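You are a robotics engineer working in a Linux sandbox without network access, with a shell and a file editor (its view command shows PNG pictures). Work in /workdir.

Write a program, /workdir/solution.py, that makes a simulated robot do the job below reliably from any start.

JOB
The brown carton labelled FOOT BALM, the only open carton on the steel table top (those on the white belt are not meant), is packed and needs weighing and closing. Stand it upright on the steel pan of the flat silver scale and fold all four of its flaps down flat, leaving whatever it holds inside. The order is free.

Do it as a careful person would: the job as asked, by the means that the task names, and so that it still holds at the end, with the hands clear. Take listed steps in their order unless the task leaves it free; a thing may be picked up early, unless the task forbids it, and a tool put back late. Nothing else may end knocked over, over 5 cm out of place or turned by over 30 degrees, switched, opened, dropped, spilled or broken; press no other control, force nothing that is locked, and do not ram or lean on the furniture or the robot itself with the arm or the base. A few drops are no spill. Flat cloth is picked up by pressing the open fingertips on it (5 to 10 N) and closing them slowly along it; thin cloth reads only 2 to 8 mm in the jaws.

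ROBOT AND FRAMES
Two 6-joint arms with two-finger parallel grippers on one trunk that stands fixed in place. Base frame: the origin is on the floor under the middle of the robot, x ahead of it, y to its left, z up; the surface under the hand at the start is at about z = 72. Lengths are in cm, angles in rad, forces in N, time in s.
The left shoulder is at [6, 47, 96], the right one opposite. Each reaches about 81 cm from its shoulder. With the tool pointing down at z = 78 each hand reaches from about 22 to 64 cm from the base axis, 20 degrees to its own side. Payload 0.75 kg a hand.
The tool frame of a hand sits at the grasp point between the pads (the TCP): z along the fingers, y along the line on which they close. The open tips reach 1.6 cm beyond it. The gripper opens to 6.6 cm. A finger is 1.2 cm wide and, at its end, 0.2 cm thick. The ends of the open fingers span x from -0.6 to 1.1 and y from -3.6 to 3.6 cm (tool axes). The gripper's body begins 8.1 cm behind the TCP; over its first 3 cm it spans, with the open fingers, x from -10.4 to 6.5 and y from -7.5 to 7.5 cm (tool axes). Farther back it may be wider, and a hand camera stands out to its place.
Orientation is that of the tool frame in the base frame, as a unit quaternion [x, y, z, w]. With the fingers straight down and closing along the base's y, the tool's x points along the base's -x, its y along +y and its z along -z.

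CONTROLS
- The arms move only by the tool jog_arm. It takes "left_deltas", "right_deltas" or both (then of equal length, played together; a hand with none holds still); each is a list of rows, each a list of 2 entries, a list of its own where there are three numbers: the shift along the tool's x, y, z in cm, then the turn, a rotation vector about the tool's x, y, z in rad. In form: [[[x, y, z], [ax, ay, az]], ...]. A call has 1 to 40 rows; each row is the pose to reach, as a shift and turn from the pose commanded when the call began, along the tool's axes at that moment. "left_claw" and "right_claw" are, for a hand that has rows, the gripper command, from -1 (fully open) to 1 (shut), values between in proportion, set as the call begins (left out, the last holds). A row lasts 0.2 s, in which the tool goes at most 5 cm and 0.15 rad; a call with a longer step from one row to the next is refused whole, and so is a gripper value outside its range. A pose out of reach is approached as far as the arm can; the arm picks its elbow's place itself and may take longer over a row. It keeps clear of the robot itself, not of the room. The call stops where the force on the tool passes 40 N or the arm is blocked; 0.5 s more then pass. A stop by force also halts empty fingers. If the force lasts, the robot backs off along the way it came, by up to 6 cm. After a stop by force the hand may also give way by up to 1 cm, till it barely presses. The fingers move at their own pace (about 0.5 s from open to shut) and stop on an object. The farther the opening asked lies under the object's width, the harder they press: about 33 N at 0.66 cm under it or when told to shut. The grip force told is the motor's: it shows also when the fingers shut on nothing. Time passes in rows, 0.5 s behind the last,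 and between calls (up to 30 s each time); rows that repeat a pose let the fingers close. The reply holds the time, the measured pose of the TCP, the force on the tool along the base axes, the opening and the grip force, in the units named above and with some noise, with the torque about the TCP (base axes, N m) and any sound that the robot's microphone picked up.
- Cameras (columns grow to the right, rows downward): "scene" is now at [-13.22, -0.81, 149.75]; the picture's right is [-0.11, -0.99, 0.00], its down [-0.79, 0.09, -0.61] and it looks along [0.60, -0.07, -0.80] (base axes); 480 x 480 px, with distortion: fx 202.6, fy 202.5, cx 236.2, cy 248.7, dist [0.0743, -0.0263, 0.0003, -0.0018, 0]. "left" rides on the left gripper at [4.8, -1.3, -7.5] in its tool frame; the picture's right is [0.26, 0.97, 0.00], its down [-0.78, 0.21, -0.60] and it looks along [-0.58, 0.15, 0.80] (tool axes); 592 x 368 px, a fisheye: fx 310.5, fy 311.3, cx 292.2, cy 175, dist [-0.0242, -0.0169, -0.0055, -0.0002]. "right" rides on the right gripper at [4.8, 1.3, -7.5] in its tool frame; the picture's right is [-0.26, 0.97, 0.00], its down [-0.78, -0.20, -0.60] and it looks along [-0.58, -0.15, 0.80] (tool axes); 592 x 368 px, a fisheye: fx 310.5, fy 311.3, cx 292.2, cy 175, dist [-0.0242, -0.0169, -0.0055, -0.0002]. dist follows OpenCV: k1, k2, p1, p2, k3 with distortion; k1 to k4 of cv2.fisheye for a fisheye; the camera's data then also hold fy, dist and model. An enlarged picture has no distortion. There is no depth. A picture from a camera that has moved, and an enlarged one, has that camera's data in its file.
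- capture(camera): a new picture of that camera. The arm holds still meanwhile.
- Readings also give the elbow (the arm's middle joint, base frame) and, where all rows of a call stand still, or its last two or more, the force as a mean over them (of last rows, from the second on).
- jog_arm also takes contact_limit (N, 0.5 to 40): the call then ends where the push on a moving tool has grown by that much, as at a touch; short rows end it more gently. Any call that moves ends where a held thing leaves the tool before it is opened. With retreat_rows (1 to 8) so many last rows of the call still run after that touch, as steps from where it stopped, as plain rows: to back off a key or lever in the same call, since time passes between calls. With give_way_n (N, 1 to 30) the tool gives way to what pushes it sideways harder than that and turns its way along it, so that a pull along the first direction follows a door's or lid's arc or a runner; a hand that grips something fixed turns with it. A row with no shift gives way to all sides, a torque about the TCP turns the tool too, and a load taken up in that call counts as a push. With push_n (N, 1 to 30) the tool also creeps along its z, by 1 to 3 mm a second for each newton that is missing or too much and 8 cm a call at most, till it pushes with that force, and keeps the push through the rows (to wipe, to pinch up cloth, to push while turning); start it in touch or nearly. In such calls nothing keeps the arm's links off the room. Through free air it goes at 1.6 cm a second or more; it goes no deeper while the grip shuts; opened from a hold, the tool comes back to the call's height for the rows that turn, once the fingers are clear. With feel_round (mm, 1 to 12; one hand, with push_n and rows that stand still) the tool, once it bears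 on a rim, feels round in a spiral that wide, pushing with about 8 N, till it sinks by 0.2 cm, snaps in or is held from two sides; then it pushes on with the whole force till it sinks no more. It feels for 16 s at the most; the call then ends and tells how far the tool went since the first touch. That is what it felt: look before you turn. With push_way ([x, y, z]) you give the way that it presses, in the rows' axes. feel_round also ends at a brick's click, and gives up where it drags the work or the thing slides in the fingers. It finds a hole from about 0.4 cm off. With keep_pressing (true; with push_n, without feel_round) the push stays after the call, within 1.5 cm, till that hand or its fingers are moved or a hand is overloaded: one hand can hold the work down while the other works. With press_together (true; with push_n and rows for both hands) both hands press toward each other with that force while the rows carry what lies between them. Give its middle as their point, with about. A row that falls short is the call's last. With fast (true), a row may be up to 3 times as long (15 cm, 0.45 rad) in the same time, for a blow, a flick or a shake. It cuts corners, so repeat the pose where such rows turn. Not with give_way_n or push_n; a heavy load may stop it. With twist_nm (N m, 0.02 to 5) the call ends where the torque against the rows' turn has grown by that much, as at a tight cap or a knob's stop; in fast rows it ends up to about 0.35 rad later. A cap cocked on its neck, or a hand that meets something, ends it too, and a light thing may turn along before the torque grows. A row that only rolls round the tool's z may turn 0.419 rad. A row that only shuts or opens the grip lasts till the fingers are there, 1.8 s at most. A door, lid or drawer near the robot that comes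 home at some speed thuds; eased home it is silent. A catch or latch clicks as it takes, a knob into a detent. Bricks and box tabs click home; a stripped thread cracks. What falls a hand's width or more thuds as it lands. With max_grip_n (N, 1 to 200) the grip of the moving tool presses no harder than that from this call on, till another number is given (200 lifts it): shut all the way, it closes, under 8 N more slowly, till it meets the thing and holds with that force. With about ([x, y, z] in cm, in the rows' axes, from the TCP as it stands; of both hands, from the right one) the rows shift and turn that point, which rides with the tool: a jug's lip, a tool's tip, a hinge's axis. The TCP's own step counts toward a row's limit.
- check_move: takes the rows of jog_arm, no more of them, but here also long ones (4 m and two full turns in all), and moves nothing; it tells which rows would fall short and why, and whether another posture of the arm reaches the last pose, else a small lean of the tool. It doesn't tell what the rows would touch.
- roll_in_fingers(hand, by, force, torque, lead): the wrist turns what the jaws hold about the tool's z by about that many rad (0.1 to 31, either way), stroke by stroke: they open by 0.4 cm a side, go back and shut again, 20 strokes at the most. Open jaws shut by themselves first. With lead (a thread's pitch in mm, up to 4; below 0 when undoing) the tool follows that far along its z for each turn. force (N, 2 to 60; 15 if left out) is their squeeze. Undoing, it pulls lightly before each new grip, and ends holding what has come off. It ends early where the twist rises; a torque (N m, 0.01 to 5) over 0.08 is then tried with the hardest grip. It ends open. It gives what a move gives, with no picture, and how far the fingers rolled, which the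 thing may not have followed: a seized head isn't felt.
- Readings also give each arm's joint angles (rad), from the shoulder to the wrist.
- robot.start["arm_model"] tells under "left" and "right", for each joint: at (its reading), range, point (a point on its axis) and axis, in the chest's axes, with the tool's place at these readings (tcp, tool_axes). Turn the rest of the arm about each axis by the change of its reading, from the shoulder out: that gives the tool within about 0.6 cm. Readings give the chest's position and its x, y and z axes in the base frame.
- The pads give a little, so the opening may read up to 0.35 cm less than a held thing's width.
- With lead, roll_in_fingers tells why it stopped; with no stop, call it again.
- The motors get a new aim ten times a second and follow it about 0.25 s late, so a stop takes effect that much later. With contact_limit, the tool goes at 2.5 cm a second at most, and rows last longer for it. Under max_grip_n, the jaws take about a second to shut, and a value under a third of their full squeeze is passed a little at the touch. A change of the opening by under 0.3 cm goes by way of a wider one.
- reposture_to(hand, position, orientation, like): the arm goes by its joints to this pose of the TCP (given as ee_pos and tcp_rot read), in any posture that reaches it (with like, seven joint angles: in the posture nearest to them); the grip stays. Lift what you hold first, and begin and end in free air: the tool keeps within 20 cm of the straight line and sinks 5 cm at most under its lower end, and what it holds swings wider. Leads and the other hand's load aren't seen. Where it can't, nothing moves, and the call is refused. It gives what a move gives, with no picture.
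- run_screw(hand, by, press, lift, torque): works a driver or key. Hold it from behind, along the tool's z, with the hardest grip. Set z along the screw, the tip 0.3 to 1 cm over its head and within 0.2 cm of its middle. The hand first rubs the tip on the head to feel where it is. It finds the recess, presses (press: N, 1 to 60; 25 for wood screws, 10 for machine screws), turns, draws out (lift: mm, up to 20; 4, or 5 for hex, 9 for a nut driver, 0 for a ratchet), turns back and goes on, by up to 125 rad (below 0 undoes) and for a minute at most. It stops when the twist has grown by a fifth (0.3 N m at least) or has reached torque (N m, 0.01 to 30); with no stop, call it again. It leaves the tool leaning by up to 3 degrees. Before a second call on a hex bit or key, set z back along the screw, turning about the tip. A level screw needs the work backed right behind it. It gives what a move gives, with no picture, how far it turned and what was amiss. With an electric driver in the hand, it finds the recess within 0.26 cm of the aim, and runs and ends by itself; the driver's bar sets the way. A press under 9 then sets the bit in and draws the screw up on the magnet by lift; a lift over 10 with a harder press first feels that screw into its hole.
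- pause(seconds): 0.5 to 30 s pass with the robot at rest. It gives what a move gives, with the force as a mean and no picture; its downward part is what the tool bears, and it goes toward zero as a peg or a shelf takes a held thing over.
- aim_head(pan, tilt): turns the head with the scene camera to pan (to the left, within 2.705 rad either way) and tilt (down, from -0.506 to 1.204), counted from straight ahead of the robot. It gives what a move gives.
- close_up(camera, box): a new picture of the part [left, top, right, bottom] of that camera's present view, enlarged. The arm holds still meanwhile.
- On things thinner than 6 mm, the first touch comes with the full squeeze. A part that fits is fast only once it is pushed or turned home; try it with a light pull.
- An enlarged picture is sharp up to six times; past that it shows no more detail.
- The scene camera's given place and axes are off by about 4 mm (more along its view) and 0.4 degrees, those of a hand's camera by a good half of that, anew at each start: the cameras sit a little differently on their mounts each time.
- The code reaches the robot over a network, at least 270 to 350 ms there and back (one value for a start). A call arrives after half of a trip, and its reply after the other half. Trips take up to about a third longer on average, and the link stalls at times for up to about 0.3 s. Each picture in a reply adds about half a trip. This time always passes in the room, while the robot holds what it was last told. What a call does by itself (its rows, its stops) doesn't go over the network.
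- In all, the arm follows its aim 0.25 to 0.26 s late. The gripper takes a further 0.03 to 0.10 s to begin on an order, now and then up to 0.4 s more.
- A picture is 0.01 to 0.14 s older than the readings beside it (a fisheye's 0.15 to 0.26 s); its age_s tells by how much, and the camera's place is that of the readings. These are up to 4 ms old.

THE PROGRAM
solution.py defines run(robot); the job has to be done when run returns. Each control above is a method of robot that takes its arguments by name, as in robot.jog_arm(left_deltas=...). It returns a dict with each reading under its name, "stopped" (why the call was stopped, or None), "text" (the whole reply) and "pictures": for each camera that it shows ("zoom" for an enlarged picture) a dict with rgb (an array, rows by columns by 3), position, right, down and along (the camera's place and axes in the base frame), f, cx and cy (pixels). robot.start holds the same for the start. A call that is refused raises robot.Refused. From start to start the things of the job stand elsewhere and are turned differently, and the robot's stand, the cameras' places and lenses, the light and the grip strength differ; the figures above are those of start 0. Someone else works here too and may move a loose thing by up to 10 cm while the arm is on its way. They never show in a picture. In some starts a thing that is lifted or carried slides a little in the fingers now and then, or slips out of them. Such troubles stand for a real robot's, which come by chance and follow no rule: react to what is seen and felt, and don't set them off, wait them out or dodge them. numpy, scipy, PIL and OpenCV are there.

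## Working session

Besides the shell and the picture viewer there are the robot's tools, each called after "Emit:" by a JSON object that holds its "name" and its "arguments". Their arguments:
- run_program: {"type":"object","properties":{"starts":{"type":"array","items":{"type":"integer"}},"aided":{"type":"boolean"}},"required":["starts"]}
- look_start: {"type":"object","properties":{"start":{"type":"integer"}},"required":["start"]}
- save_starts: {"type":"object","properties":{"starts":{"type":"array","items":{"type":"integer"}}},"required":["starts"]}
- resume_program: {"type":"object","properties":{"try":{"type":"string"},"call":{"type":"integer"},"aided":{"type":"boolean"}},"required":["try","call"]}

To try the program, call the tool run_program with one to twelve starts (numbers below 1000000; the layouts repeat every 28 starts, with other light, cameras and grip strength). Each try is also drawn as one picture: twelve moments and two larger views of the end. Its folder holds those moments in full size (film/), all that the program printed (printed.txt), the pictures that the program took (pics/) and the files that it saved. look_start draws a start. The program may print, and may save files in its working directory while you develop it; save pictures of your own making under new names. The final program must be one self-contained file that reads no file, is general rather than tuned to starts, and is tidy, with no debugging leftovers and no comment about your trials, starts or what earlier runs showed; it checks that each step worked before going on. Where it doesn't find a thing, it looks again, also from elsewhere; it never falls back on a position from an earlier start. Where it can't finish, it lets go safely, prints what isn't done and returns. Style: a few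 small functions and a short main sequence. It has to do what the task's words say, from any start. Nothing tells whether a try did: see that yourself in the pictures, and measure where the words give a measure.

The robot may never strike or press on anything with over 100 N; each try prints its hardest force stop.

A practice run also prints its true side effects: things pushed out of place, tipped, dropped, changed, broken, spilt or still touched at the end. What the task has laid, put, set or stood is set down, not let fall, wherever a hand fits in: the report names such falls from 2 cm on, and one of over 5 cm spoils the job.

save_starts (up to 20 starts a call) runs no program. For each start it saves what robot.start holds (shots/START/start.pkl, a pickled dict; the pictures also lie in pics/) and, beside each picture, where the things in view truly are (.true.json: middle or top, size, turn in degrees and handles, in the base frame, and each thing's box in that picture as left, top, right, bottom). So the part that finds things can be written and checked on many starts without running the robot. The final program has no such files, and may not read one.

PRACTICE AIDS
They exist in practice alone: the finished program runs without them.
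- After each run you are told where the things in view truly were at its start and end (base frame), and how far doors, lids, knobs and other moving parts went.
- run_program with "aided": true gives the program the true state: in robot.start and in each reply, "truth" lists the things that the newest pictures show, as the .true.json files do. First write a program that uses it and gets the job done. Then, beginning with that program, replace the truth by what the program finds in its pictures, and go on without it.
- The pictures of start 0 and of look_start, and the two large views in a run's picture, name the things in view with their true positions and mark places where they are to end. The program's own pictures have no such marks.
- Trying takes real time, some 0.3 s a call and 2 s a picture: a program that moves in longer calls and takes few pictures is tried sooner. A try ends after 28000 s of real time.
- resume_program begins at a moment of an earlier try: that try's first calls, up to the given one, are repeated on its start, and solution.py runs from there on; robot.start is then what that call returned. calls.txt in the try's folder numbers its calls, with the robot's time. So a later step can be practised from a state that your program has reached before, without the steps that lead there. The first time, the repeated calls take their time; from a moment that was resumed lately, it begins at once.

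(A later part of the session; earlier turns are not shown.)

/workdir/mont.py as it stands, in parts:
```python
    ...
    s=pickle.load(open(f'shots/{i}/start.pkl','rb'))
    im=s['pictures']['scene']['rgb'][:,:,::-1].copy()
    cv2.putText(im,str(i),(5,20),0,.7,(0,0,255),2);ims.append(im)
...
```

View /workdir/v/m.png

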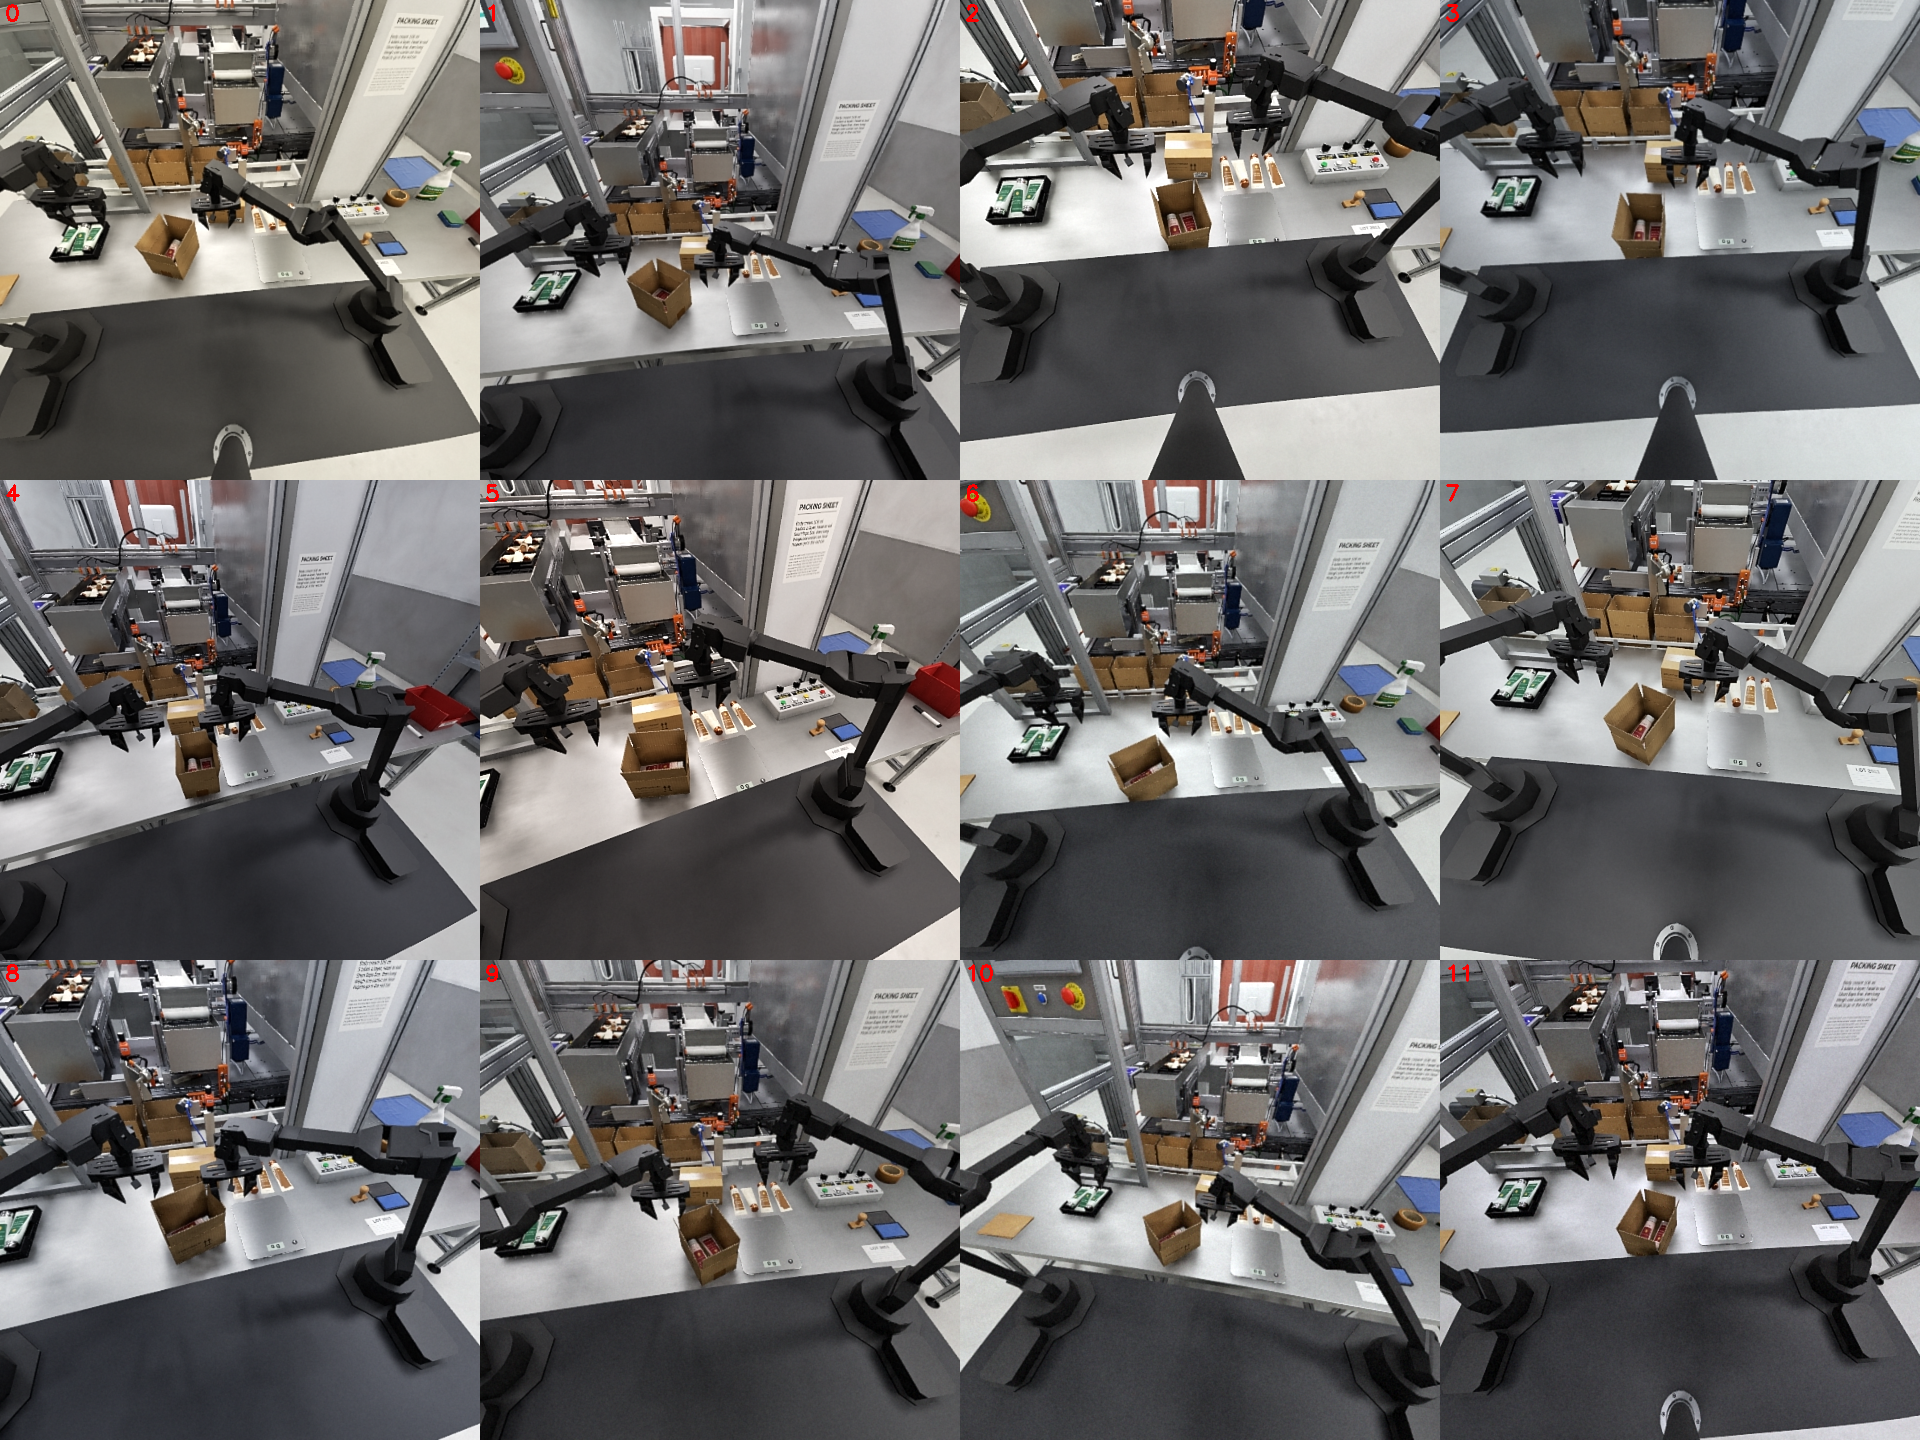

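View /workdir/v/s0.png

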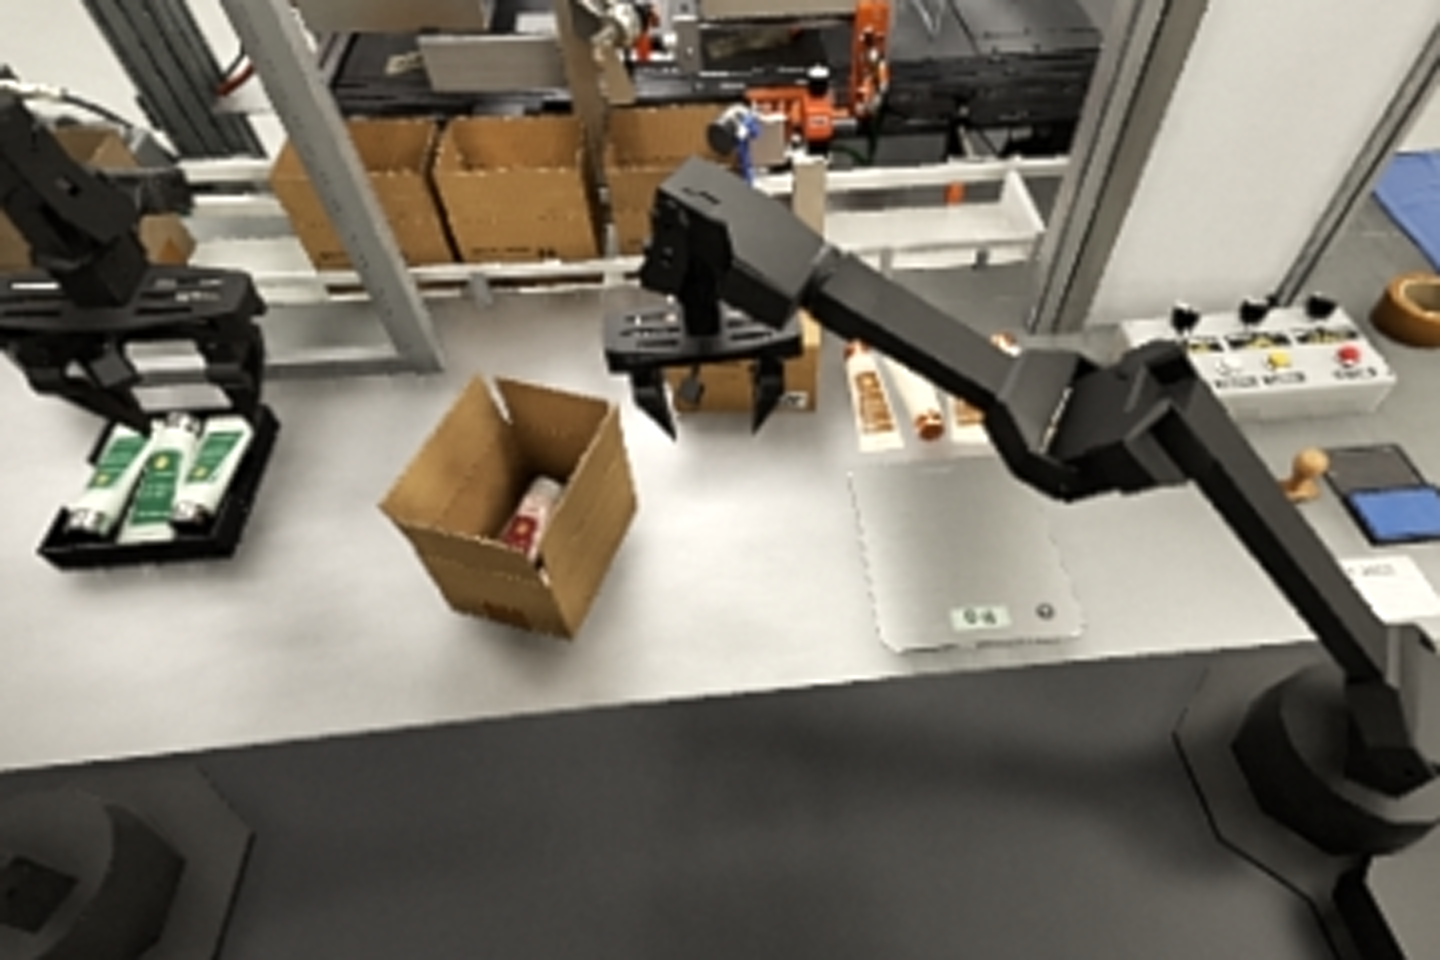

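```bash
cd /workdir && cat > solution.py <<'E'
import numpy as np, time, os
def show(n, r):
    print('==',n, 'keys', list(r.keys()), 'pics', list(r['pictures'].keys()) if r.get('pictures') else None)
    print(r['text'])
def run(robot):
    print(os.getcwd(), os.listdir('.'), [a for a in dir(robot) if not a.startswith('_')])
    t=time.time()
    r=robot.jog_arm(left_deltas=[[[0,4*k,-1*k],[0,0,0]] for k in range(1,6)], right_deltas=[[[0,-4*k,-1*k],[0,0,0]] for k in range(1,6)])
    show('jog',r); print(time.time()-t)
    r=robot.pause(seconds=1); show('pause',r); print(time.time()-t)
    r=robot.check_move(left_deltas=[[[0,-60,20],[0,0,0]]]); show('check',r)
    r=robot.aim_head(pan=0,tilt=0.95); show('aim',r); print(time.time()-t)
    r=robot.capture(camera='scene'); show('cap',r); print(time.time()-t)
    r=robot.close_up(camera='scene', box=[160,160,400,400]); show('zoom',r); print(time.time()-t)
    print({k:(v.shape if k=='rgb' else v) for k,v in r['pictures']['zoom'].items()})
    r=robot.close_up(camera='scene', box=[190,220,310,340]); show('zoom',r); print(time.time()-t)
    print({k:(v.shape if k=='rgb' else v) for k,v in r['pictures']['zoom'].items()})
    r=robot.close_up(camera='scene', box=[270,220,390,340]);
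    r=robot.close_up(camera='scene', box=[340,0,440,100]);
    r=robot.reposture_to(hand='right',position=[35,-27,100],orientation=[0,1,0,0]); show('rep',r)
    r=robot.capture(camera='right'); show('cap',r)
    print(r.get('truth'))
E
```

```text
(no output)
```

Emit:
{"name": "run_program", "arguments": {"starts": [2], "aided": true}}

```text
start 2: the program ran to its end; ended at 11 s after 11 calls; force stops 0; side effects: none; picture: runs/003_start2/film.png
truly, at the start (base frame, cm): cardboard carton middle [30.3, 0.1, 77.7], turned -170.0 degrees; check scale pan top [34.8, -27.0, 73.8], turned -90.0 degrees; left carton flap middle [39.5, 1.7, 86.5], turned to 0.0 degrees (shut 90.0, open 0.0); right carton flap middle [20.7, -1.5, 86.5], turned to -7.0 degrees (shut 90.0, open 0.0); front carton flap middle [29.0, 7.5, 86.8], turned to -10.0 degrees (shut 90.0, open 0.0); back carton flap middle [31.5, -7.0, 86.8], turned to -4.0 degrees (shut 90.0, open 0.0); tube cap middle [36.4, 4.3, 74.5], turned -80.0 degrees; foot balm tube middle [28.6, 2.9, 73.6], turned -80.0 degrees; check scale middle [33.0, -27.0, 72.9], turned -90.0 degrees; foot balm tube middle [32.0, -2.8, 73.6], turned 100.0 degrees; tube cap middle [24.2, -4.1, 74.5], turned 100.0 degrees; tube cap middle [51.2, -27.6, 74.0], turned -89.0 degrees; check scale tare button middle [23.1, -34.1, 73.9], slid to -0.0 (shut 0.0, open 0.2); body cream tube middle [57.4, -21.0, 73.0], turned -87.0 degrees; body cream tube middle [59.1, -27.5, 73.0], turned -89.0 degrees; body cream tube middle [57.4, -34.0, 73.0], turned -94.0 degrees
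truly, at the end (base frame, cm): cardboard carton middle [30.3, 0.1, 77.7], turned -170.0 degrees; check scale pan top [34.8, -27.0, 73.8], turned -90.0 degrees; left carton flap middle [39.5, 1.7, 86.5], turned to 0.0 degrees (shut 90.0, open 0.0); right carton flap middle [20.7, -1.5, 86.5], turned to -7.0 degrees (shut 90.0, open 0.0); front carton flap middle [29.0, 7.5, 86.8], turned to -10.0 degrees (shut 90.0, open 0.0); back carton flap middle [31.5, -7.0, 86.8], turned to -4.0 degrees (shut 90.0, open 0.0); check scale middle [33.0, -27.0, 72.9], turned -90.0 degrees; check scale tare button middle [23.1, -34.1, 73.9], slid to -0.0 (shut 0.0, open 0.2); tube cap middle [51.2, -27.6, 74.0], turned -89.0 degrees; body cream tube middle [59.1, -27.5, 73.0], turned -89.0 degrees; foot balm tube middle [32.0, -2.8, 73.6], turned 100.0 degrees; body cream tube middle [57.4, -21.0, 73.0], turned -87.0 degrees; tube cap middle [24.2, -4.1, 74.5], turned 100.0 degrees; body cream tube middle [57.4, -34.0, 73.0], turned -94.0 degrees; misprinted tube middle [56.9, -41.6, 73.0], turned -84.0 degrees; tube cap middle [65.3, -20.6, 74.0], turned -87.0 degrees
truly, parts that move: left carton flap turns from 90 (shut) to 0 (open) degrees: 0 at the start, 0 to 0 on the way, 0 at the end; right carton flap turns from 90 (shut) to 0 (open) degrees: -7 at the start, -7 to -7 on the way, -7 at the end; front carton flap turns from 90 (shut) to 0 (open) degrees: -10 at the start, -10 to -10 on the way, -10 at the end; back carton flap turns from 90 (shut) to 0 (open) degrees: -4 at the start, -4 to -4 on the way, -4 at the end; check scale tare button slides from 0 (shut) to 2 (open) mm: -0 at the start, -0 to -0 on the way, -0 at the end; carton belt button slides from 0 (shut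) to 4 (open) mm: -0 at the start, -0 to -0 on the way, -0 at the end; tray belt button slides from 0 (shut) to 4 (open) mm: -0 at the start, -0 to -0 on the way, -0 at the end
res'] pics ['right']
taken
[{'name': 'cardboard carton', 'centre': [30.3, 0.1, 77.7], 'size': [19.0, 14.2, 11.3], 'yaw': -170.0, 'tilt': 0, 'foot_top_z': [72.0, 83.3]}, {'name': 'check scale pan', 'top': [34.8, -27.0, 73.8], 'size': [19.6, 18.0], 'yaw': -90.0}, {'name': 'left carton flap', 'centre': [39.5, 1.7, 86.5], 'handles': [[39.5, 1.7, 88.6]], 'moves': 'turns', 'axis': [0.17, -0.99, 0.0], 'pivot': [39.5, 1.7, 83.1], 'now': 0.0, 'shut_open': [90.0, 0.0]}, {'name': 'right carton flap', 'centre': [20.7, -1.5, 86.5], 'handles': [[20.4, -1.6, 88.6]], 'moves': 'turns', 'axis': [-0.17, 0.99, 0.0], 'pivot': [21.1, -1.5, 83.1], 'now': -7.0, 'shut_open': [90.0, 0.0]}, {'name': 'front carton flap', 'centre': [29.0, 7.5, 86.8], 'handles': [[29.0, 7.9, 88.9]], 'moves': 'turns', 'axis': [0.99, 0.17, 0.0], 'pivot': [29.1, 6.9, 83.5], 'now': -10.0, 'shut_open': [90.0, 0.0]}, {'name': 'back carton flap', 'centre': [31.5, -7.0, 86.8], 'handles': [[31.5, -7.1, 89.0]], 'moves': 'turns', 'axis': [-0.99, -0.17, 0.0], 'pivot': [31.5, -6.8, 83.5], 'now': -4.0, 'shut_open': [90.0, 0.0]}, {'name': 'check scale', 'centre': [33.0, -27.0, 72.9], 'size': [22.0, 26.0, 1.8], 'yaw': -90.0, 'tilt': 0, 'foot_top_z': [72.0, 73.8]}, {'name': 'check scale tare button', 'centre': [23.1, -34.1, 73.9], 'handles': [[23.1, -34.1, 74.1]], 'moves': 'slides', 'axis': [0.0, 0.0, -1.0], 'now': -0.0, 'shut_open': [0.0, 0.2]}, {'name': 'tube cap', 'centre': [51.2, -27.6, 74.0], 'size': [3.4, 3.4, 2.2], 'yaw': -89.0, 'tilt': 83, 'foot_top_z': [72.2, 75.8]}, {'name': 'body cream tube', 'centre': [59.1, -27.5, 73.0], 'size': [5.6, 3.7, 15.7],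 'yaw': -89.0, 'tilt': 83, 'foot_top_z': [70.3, 75.8]}, {'name': 'foot balm tube', 'centre': [32.0, -2.8, 73.6], 'size': [5.6, 3.7, 15.7], 'yaw': 100.0, 'tilt': 83, 'foot_top_z': [70.8, 76.4]}, {'name': 'body cream tube', 'centre': [57.4, -21.0, 73.0], 'size': [5.6, 3.7, 15.7], 'yaw': -87.0, 'tilt': 83, 'foot_top_z': [70.3, 75.8]}, {'name': 'tube cap', 'centre': [24.2, -4.1, 74.5], 'size': [3.4, 3.4, 2.2], 'yaw': 100.0, 'tilt': 83, 'foot_top_z': [72.7, 76.4]}, {'name': 'body cream tube', 'centre': [57.4, -34.0, 73.0], 'size': [5.6, 3.7, 15.7], 'yaw': -94.0, 'tilt': 83, 'foot_top_z': [70.3, 75.8]}, {'name': 'misprinted tube', 'centre': [56.9, -41.6, 73.0], 'size': [5.6, 3.7, 15.7], 'yaw': -84.0, 'tilt': 83, 'foot_top_z': [70.3, 75.8]}, {'name': 'tube cap', 'centre': [65.3, -20.6, 74.0], 'size': [3.4, 3.4, 2.2], 'yaw': -87.0, 'tilt': 83, 'foot_top_z': [72.2, 75.8]}]
```

```bash
cd /workdir; ls -R runs/003_start2; cut -c1-400 runs/003_start2/printed.txt; cat runs/003_start2/calls.txt
```

```text
runs/003_start2:
calls.txt
film
film.png
pics
printed.txt
solution.py

runs/003_start2/film:
00_0s.png
01_0s.png
02_6s.png
03_6s.png
04_6s.png
05_6s.png
06_6s.png
07_6s.png
08_6s.png
09_6s.png
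10_11s.png
11_11s.png

runs/003_start2/pics:
000_left.json
000_left.png
000_right.json
000_right.png
000_scene.json
000_scene.png
006_scene.json
006_scene.png
007_zoom.json
007_zoom.png
008_zoom.json
008_zoom.png
009_zoom.json
009_zoom.png
010_zoom.json
010_zoom.png
012_right.json
012_right.png
/workdir/runs/003_start2 ['.link', 'solution.py', 'printed.txt', 'pics'] ['Refused', 'start']
== jog keys ['stopped', 'text', 'time_s', 'left_ee_pos', 'left_tcp_rot', 'left_ft_force', 'left_wrist_torque', 'left_opening', 'left_finger_force', 'left_joint angles', 'left_elbow', 'right_ee_pos', 'right_tcp_rot', 'right_ft_force', 'right_wrist_torque', 'right_opening', 'right_finger_force', 'right_joint angles', 'right_elbow', "left joints allow a turn about the tool's z of", "right joints allo
time_s: 1.7
left_ee_pos: [33.67, 31.89, 106.7]
left_tcp_rot: [0.001, 1.0, 0.003, -0.005]
left_ft_force: [11.0, -5.6, 5.2]
left_wrist_torque: [-0.11, -0.32, 0.02]
left_opening: 6.6
left_finger_force: 0.0
left_joint angles: [0.499, -0.138, 0.0, 1.705, 0.002, 1.587, 0.497]
left_elbow: [7.59, 46.21, 126.5]
right_ee_pos: [36.84, -40.46, 108.31]
right_tcp_rot: [-0.001, 1.0, -0.001, -0.009]
right_ft_force: [14.0, 2.7, 4.3]
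right_wrist_torque: [0.04, -0.37, -0.02]
right_opening: 6.6
right_finger_force: 0.1
right_joint angles: [0.208, -0.133, 0.0, 1.646, 0.002, 1.648, 0.204]
right_elbow: [7.89, -46.6, 126.51]
left joints allow a turn about the tool's z of: [3.491, -2.443]
right joints allow a turn about the tool's z of: [2.793, -3.142]
chest position: [0.0, -0.0, 96.01]
chest axes: [[1.0, 0.0, 0.0], [0.0, 1.0, 0.0], [0.0, 0.0, 1.0]]
head pan, tilt: [-0.099, 1.098]
1.7624940872192383
== pause keys ['stopped', 'text', 'time_s', 'left_ee_pos', 'left_tcp_rot', 'left_ft_force', 'left_mean force', 'left_wrist_torque', 'left_opening', 'left_finger_force', 'left_joint angles', 'left_elbow', 'right_ee_pos', 'right_tcp_rot', 'right_ft_force', 'right_mean force', 'right_wrist_torque', 'right_opening', 'right_finger_force', 'right_joint angles', 'right_elbow', 'chest position', 'chest ax
time_s: 3.7
left_ee_pos: [33.65, 32.07, 106.71]
left_tcp_rot: [0.0, 1.0, 0.003, -0.006]
left_ft_force: [10.2, -5.8, 2.8]
left_mean force: [11.2, -7.05, 3.41]
left_wrist_torque: [-0.08, -0.32, 0.03]
left_opening: 6.6
left_finger_force: 0.0
left_joint angles: [0.494, -0.14, 0.0, 1.707, 0.002, 1.588, 0.494]
left_elbow: [7.51, 46.21, 126.49]
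right_ee_pos: [36.79, -40.61, 108.3]
right_tcp_rot: [0.0, 1.0, -0.001, -0.01]
right_ft_force: [11.5, 3.6, 3.2]
right_mean force: [12.54, 3.66, 4.08]
right_wrist_torque: [-0.05, -0.31, -0.04]
right_opening: 6.6
right_finger_force: 0.1
right_joint angles: [0.204, -0.134, 0.0, 1.646, 0.002, 1.649, 0.202]
right_elbow: [7.89, -46.6, 126.51]
chest position: [0.0, -0.0, 96.01]
chest axes: [[1.0, 0.0, 0.0], [0.0, 1.0, 0.0], [0.0, 0.0, 1.0]]
head pan, tilt: [-0.099, 1.098]
4.111639499664307
== check keys ['stopped', 'text', 'left hand would fall short', 'truth', 'pictures'] pics None
left hand would fall short: row 1 (row 1: the arm is stretched; short by 25.6 cm and 0.0 rad; no clear posture reaches the last pose from here)
== aim keys ['stopped', 'text', 'time_s', 'left_ee_pos', 'left_tcp_rot', 'left_ft_force', 'left_wrist_torque', 'left_opening', 'left_finger_force', 'left_joint angles', 'left_elbow', 'right_ee_pos', 'right_tcp_rot', 'right_ft_force', 'right_wrist_torque', 'right_opening', 'right_finger_force', 'right_joint angles', 'right_elbow', 'chest position', 'chest axes', 'head pan, tilt', 'truth', 'pictures
time_s: 5.5
left_ee_pos: [33.62, 32.09, 106.7]
left_tcp_rot: [0.0, 1.0, 0.003, -0.007]
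left_ft_force: [9.3, -6.0, 2.6]
left_wrist_torque: [-0.07, -0.31, 0.01]
left_opening: 6.6
left_finger_force: 0.1
left_joint angles: [0.494, -0.141, 0.0, 1.709, 0.002, 1.59, 0.494]
left_elbow: [7.51, 46.21, 126.49]
right_ee_pos: [36.76, -40.62, 108.3]
right_tcp_rot: [0.0, 1.0, -0.001, -0.01]
right_ft_force: [10.1, 3.5, 3.0]
right_wrist_torque: [0.01, -0.29, -0.06]
right_opening: 6.6
right_finger_force: 0.1
right_joint angles: [0.202, -0.134, 0.0, 1.648, 0.002, 1.649, 0.202]
right_elbow: [7.8, -46.6, 126.49]
chest position: [0.0, -0.0, 96.01]
chest axes: [[1.0, 0.0, 0.0], [0.0, 1.0, 0.0], [0.0, 0.0, 1.0]]
head pan, tilt: [0.002, 0.948]
6.085174560546875
== cap keys ['stopped', 'text', 'taken', 'truth', 'pictures'] pics ['scene']
taken
8.77140736579895
== zoom keys ['stopped', 'text', '2.04 times; it has an f, cx and cy of its own', 'truth', 'pictures'] pics ['zoom']
2.04 times; it has an f, cx and cy of its own
10.006807327270508
{'position': array([-1.3350e+01,  1.0000e-02,  1.4954e+02]), 'right': array([ 0.0014, -1.    ,  0.    ]), 'down': array([-0.8125, -0.0012, -0.583 ]), 'along': array([ 5.830e-01,  8.000e-04, -8.125e-01]), 'f': 463.2, 'cx': 153.9, 'cy': 179.1, 'age_s': 0.04, 'rgb': (480, 480, 3)}
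== zoom keys ['stopped', 'text', '4.02 times; it has an f, cx and cy of its own', 'truth', 'pictures'] pics ['zoom']
4.02 times; it has an f, cx and cy of its own
11.318411111831665
{'position': array([-1.3350e+01,  1.0000e-02,  1.4954e+02]), 'right': array([ 0.0014, -1.    ,  0.    ]), 'down': array([-0.8125, -0.0012, -0.583 ]), 'along': array([ 5.830e-01,  8.000e-04, -8.125e-01]), 'f': 912.3, 'cx': 184.9, 'cy': 115.8, 'age_s': 0.037, 'rgb': (480, 480, 3)}
== rep keys ['stopped', 'text', 'time_s', 'left_ee_pos', 'left_tcp_rot', 'left_ft_force', 'left_wrist_torque', 'left_opening', 'left_finger_force', 'left_joint angles', 'left_elbow', 'right_ee_pos', 'right_tcp_rot', 'right_ft_force', 'right_wrist_torque', 'right_opening', 'right_finger_force', 'right_joint angles', 'right_elbow', 'chest position', 'chest axes', 'head pan, tilt', 'truth', 'pictures
time_s: 9.9
left_ee_pos: [33.57, 32.12, 106.68]
left_tcp_rot: [-0.001, 1.0, 0.003, -0.007]
left_ft_force: [8.0, -4.9, 1.5]
left_wrist_torque: [-0.03, -0.21, -0.03]
left_opening: 6.6
left_finger_force: 0.0
left_joint angles: [0.494, -0.143, 0.0, 1.71, 0.002, 1.59, 0.494]
left_elbow: [7.4, 46.21, 126.51]
right_ee_pos: [35.1, -27.16, 100.01]
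right_tcp_rot: [0.0, 1.0, 0.0, -0.002]
right_ft_force: [2.1, -0.8, 5.5]
right_wrist_torque: [-0.18, 0.24, 0.07]
right_opening: 6.6
right_finger_force: 0.1
right_joint angles: [0.597, -0.003, 0.0, 1.775, 0.002, 1.372, 0.595]
right_elbow: [10.89, -43.7, 125.99]
chest position: [0.0, -0.0, 96.01]
chest axes: [[1.0, 0.0, 0.0], [0.0, 1.0, 0.0], [0.0, 0.0, 1.0]]
head pan, tilt: [0.002, 0.948]
== cap keys ['stopped', 'text', 'taken', 'truth', 'pictures'] pics ['right']
taken
[{'name': 'cardboard carton', 'centre': [30.3, 0.1, 77.7], 'size': [19.0, 14.2, 11.3], 'yaw': -170.0, 'tilt': 0, 'foot_top_z': [72.0, 83.3]}, {'name': 'check scale pan', 'top': [34.8, -27.0, 73.8], 'size': [19.6, 18.0], 'yaw': -90.0}, {'name': 'left carton flap', 'centre': [39.5, 1.7, 86.5], 'handles': [[39.5, 1.7, 88.6]], 'moves': 'turns', 'axis': [0.17, -0.99, 0.0], 'pivot': [39.5, 1.7, 83.1], '
1 1.7 s jog_arm
2 3.7 s pause
3 4.1 s check_move
4 5.5 s aim_head
5 6.0 s capture
6 6.5 s close_up
7 7.0 s close_up
8 7.6 s close_up
9 8.2 s close_up
10 9.9 s reposture_to
11 10.3 s capture
```

View /workdir/runs/003_start2/film.png

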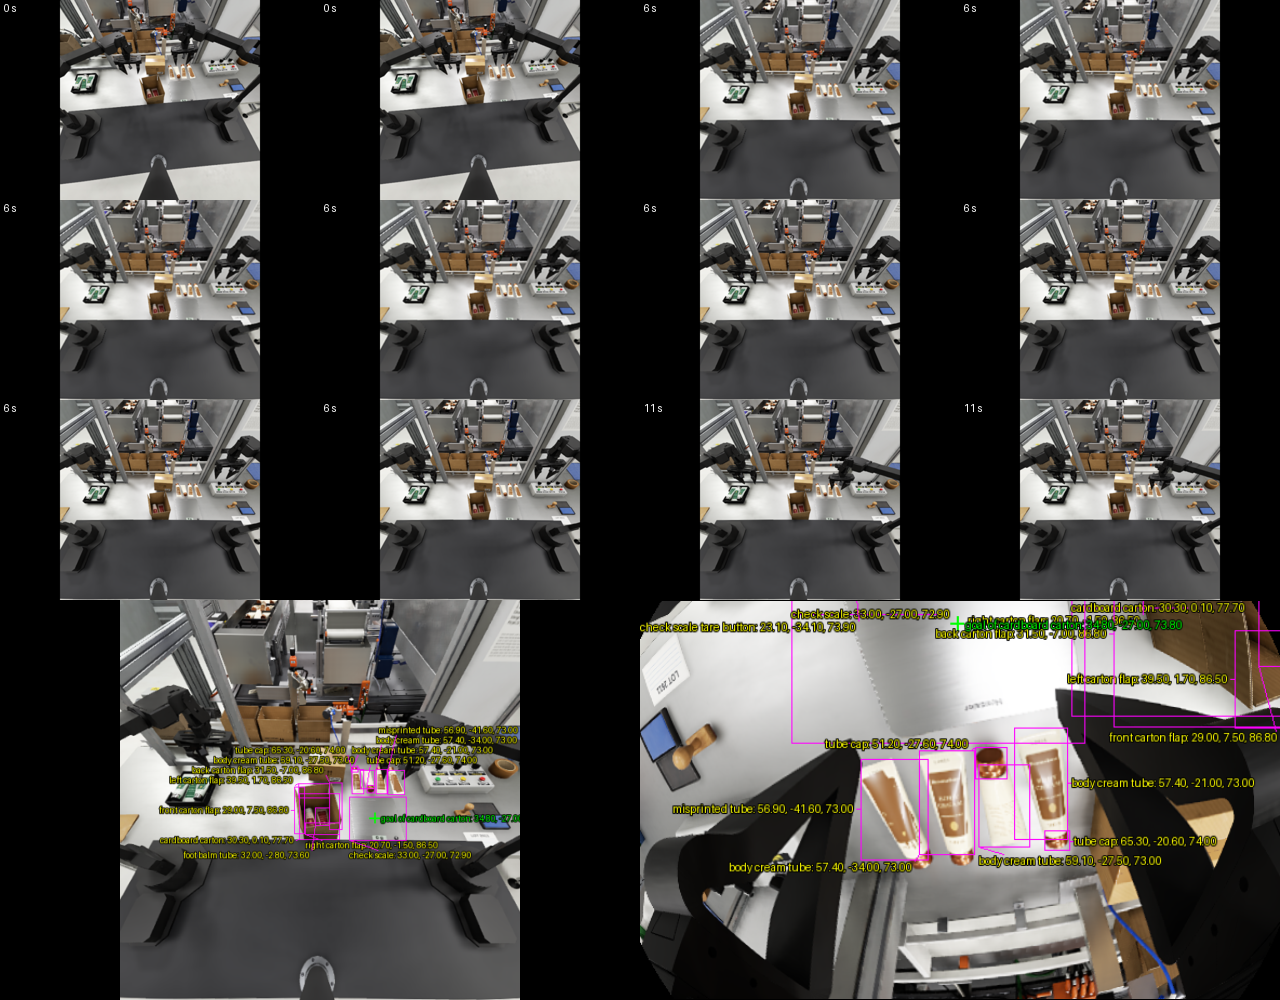

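```bash
cd /workdir && cat > cat.py <<'E'
import cv2,numpy as np,sys
# usage: cat.py out ncols scale files...
out,nc,sc=sys.argv[1],int(sys.argv[2]),float(sys.argv[3])
ims=[]
for f in sys.argv[4:]:
    im=cv2.imread(f); im=cv2.resize(im,None,fx=sc,fy=sc,interpolation=cv2.INTER_AREA if sc<1 else cv2.INTER_CUBIC)
    cv2.putText(im,f.split('/')[-1][:-4],(4,14),0,.45,(0,0,255),1);ims.append(im)
h=max(i.shape[0] for i in ims);w=max(i.shape[1] for i in ims)
ims=[np.pad(i,((0,h-i.shape[0]),(0,w-i.shape[1]),(0,0))) for i in ims]
while len(ims)%nc: ims.append(ims[0]*0)
cv2.imwrite(out,np.vstack([np.hstack(ims[k:k+nc]) for k in range(0,len(ims),nc)]))
E
python3 cat.py v/a.png 2 1.4 runs/003_start2/pics/*zoom.png
```

```text
(no output)
```

View /workdir/v/a.png

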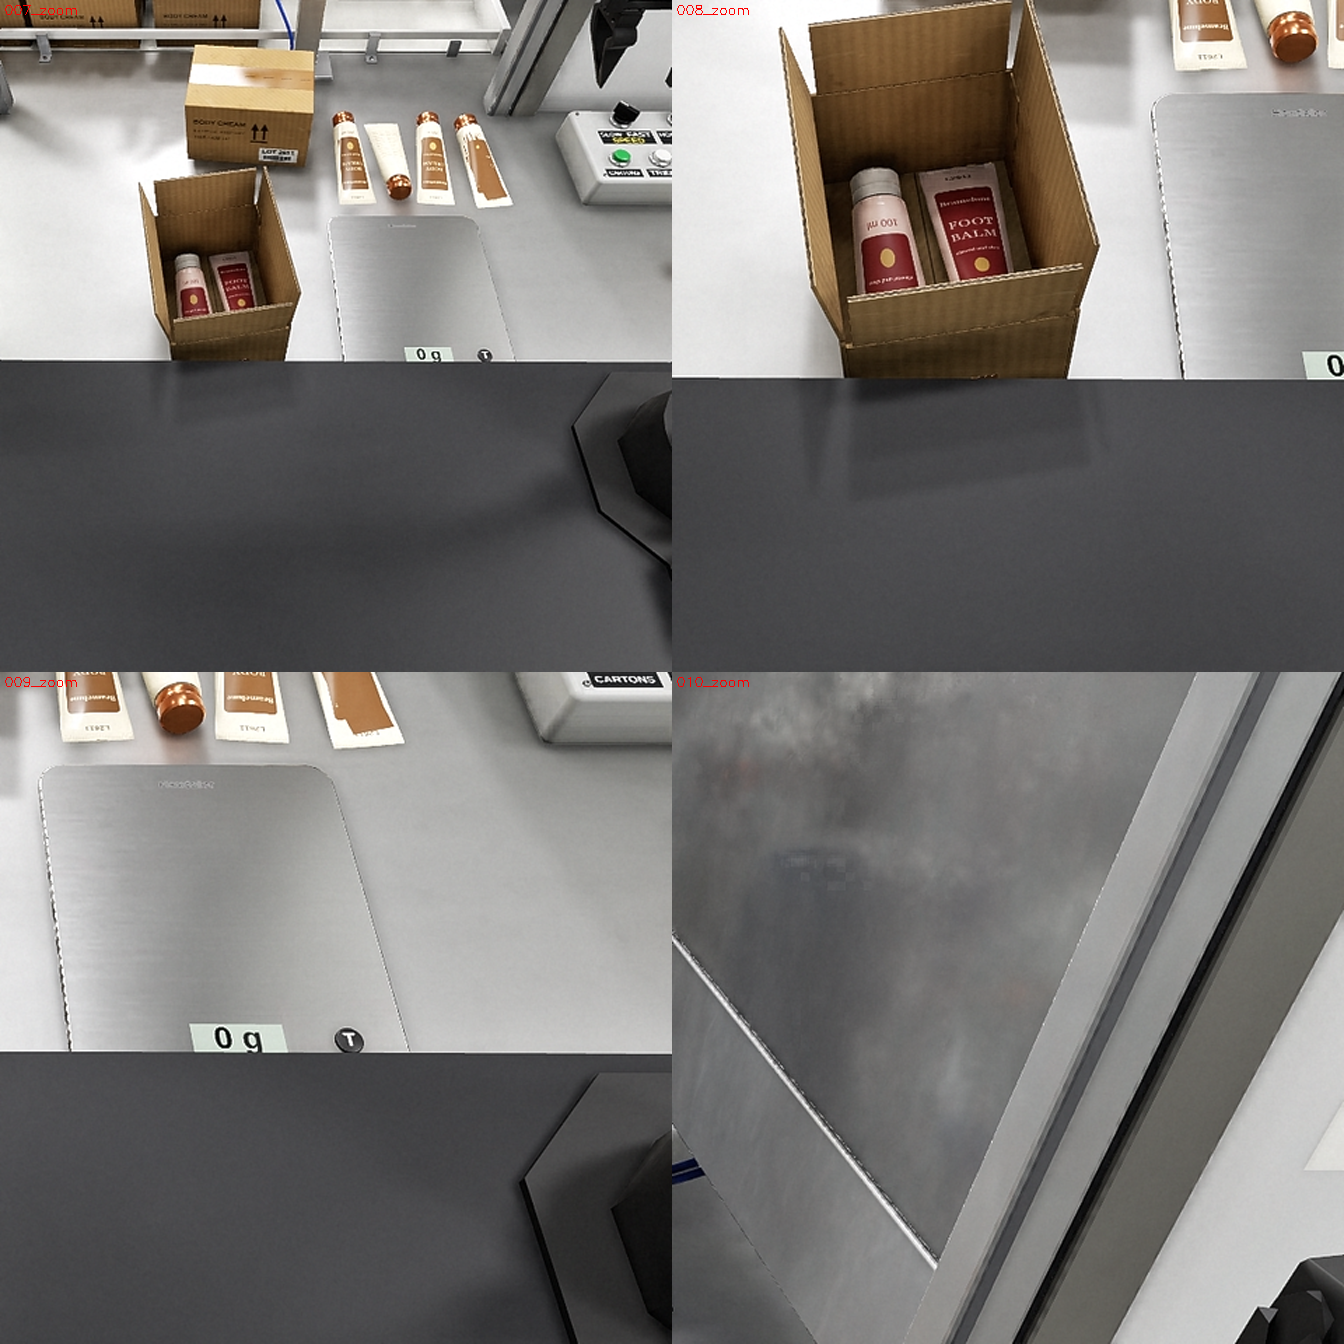

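```bash
cd /workdir && cat > lib0.py <<'E'
import numpy as np, time
from scipy.spatial.transform import Rotation as Rot
np.set_printoptions(precision=2, suppress=True, linewidth=200)
UP=np.array([0,0,1.])
def unit(v):
    v=np.asarray(v,float); return v/np.linalg.norm(v)
def frame(x,z=-UP):
    z=unit(z); x=np.asarray(x,float); x=unit(x-z*(x@z)); return np.column_stack([x,np.cross(z,x),z])
class Arm:
    def __init__(s,robot,side):
        s.robot,s.side=robot,side; s.last=robot.start; s.sync()
    def meas(s):
        return np.array(s.last[s.side+'_ee_pos']), Rot.from_quat(s.last[s.side+'_tcp_rot']).as_matrix()
    def sync(s): s.p,s.R=s.meas()
    def jump(s,p,R):
        s.last=s.robot.reposture_to(hand=s.side,position=list(map(float,p)),orientation=Rot.from_matrix(R).as_quat().tolist())
        s.p,s.R=np.array(p,float),R; s.log('jump')
    def log(s,n):
        p,R=s.meas(); l=s.last; k=s.side
        print(f"[{l['time_s']}] {k} {n} cmd {s.p} err {p-s.p} rerr {np.degrees(Rot.from_matrix(R@s.R.T).as_rotvec())} F {l[k+'_ft_force']} open {l[k+'_opening']} gf {l[k+'_finger_force']} stop {l['stopped']}", [x for x in l['text'].split('\n') if not x.startswith(('left','right','chest','head','time'))])
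    def go(s,*way,claw=None,step=3.,turn=.12,hold=0,name='go',**kw):
        pts=[];p0,R0=s.p,s.R
        for w in way:
            p1,R1=w if isinstance(w,tuple) else (w,R0)
            p1=np.array(p1,float); rv=Rot.from_matrix(R0.T@R1).as_rotvec()
            n=int(np.ceil(max(np.linalg.norm(p1-p0)/step,np.linalg.norm(rv)/turn,1e-6)))
            pts+=[(p0+(p1-p0)*k/n,R0@Rot.from_rotvec(rv*k/n).as_matrix()) for k in range(1,n+1)]
            p0,R0=p1,R1
        pts+=[(p0,R0)]*hold
        for i in range(0,len(pts),40):
            c=pts[i:i+40]
            rows=[[(s.R.T@(p-s.p)).tolist(),Rot.from_matrix(s.R.T@R).as_rotvec().tolist()] for p,R in c]
            a={s.side+'_deltas':rows,**kw}
            if claw is not None: a[s.side+'_claw']=claw
            s.last=s.robot.jog_arm(**a); s.p,s.R=c[-1]; s.log(name)
            if s.last['stopped']: s.sync(); return False
        return True
def truth(robot,n='',box=None,cam='scene'):
    r=robot.close_up(camera=cam,box=box) if box else robot.capture(camera=cam)
    T={}
    for t in r['truth']: T.setdefault(t['name'],t)
    c=T.get('cardboard carton')
    if c: print('TRUTH',n,c['centre'],'yaw',c['yaw'],'tilt',c['tilt'],'foot',c['foot_top_z'],[T.get(k+' carton flap',{}).get('now') for k in('left','right','front','back')])
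    return T
E
cat > e1.py <<'E'
def fold(a,robot,T,name,upto,box,r=4.5):
    f=T[name+' carton flap']; c=np.array(T['cardboard carton']['centre']); pv=np.array(f['pivot'])
    inn=unit((c-pv)*[1,1,0])
    x=inn if inn@[-1,-.2,0]>0 else -inn
    R=frame(x)
    def at(deg,r=r):
        t=np.radians(deg); d=inn*np.sin(t)+UP*np.cos(t); n=-inn*np.cos(t)+UP*np.sin(t)
        return pv+r*d+0.2*n+1.6*UP-inn*0.7*max(np.cos(t),0)
    st=min(f['now'],60)-25
    p=at(st)
    a.go([*a.p[:2],97],([*p[:2],97],R),claw=1,name='over')
    a.go(p,name='down')
    a.go(*[at(d) for d in np.arange(st+10,upto,10)],at(upto),hold=2,name='arc')
    truth(robot,'pressed %s %d'%(name,upto),box)
    a.go([*a.p[:2],97],name='up')
    T=truth(robot,'released',box)
    return T
def run(robot):
    L,A=Arm(robot,'left'),Arm(robot,'right')
    L.jump([33,35,105],frame([-1,0,0]))
    A.jump([33,-25,105],frame([-1,0,0]))
    robot.aim_head(pan=-0.2,tilt=0.95)
    box=[160,150,360,350]
    T=truth(robot,'start',box)
    f=T['back carton flap']; c=np.array(T['cardboard carton']['centre']); pv=np.array(f['pivot']); ax=np.array(f['axis'])
    R=frame(ax if ax[0]<0 else -ax)
    A.go(([*pv[:2],96],R),claw=-0.2)
    A.go([*pv[:2],82.5],step=2)
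    truth(robot,'down',box); robot.capture(camera='right')
    A.go(hold=4,claw=1)
    truth(robot,'shut',box); robot.capture(camera='right')
    A.go(A.p+[0,0,4.5],step=1)
    truth(robot,'lifted',box)
    pan=np.array(T['check scale pan']['top'])
    R2=frame([-1,0,0]); off=R2@R.T@(pv-c)
    A.go(([*(pan+off)[:2],A.p[2]],R2),step=2)
    truth(robot,'carried',box)
    A.go([*A.p[:2],82.5+1.8],step=.7)
    truth(robot,'set',box)
    A.go(hold=4,claw=-.3)
    A.go([*A.p[:2],100],step=2)
    T=truth(robot,'free',box)
    for up in (45,90,110):
        T=fold(A,robot,T,'left',up,box)
    T=fold(A,robot,T,'right',100,box)
    robot.pause(seconds=10)
    T=truth(robot,'later',box)
    T=fold(A,robot,T,'front',90,box)
    T=fold(A,robot,T,'back',100,box)
    robot.pause(seconds=10)
    T=truth(robot,'later',box)
E
cat lib0.py e1.py > solution.py
```

```text
(no output)
```

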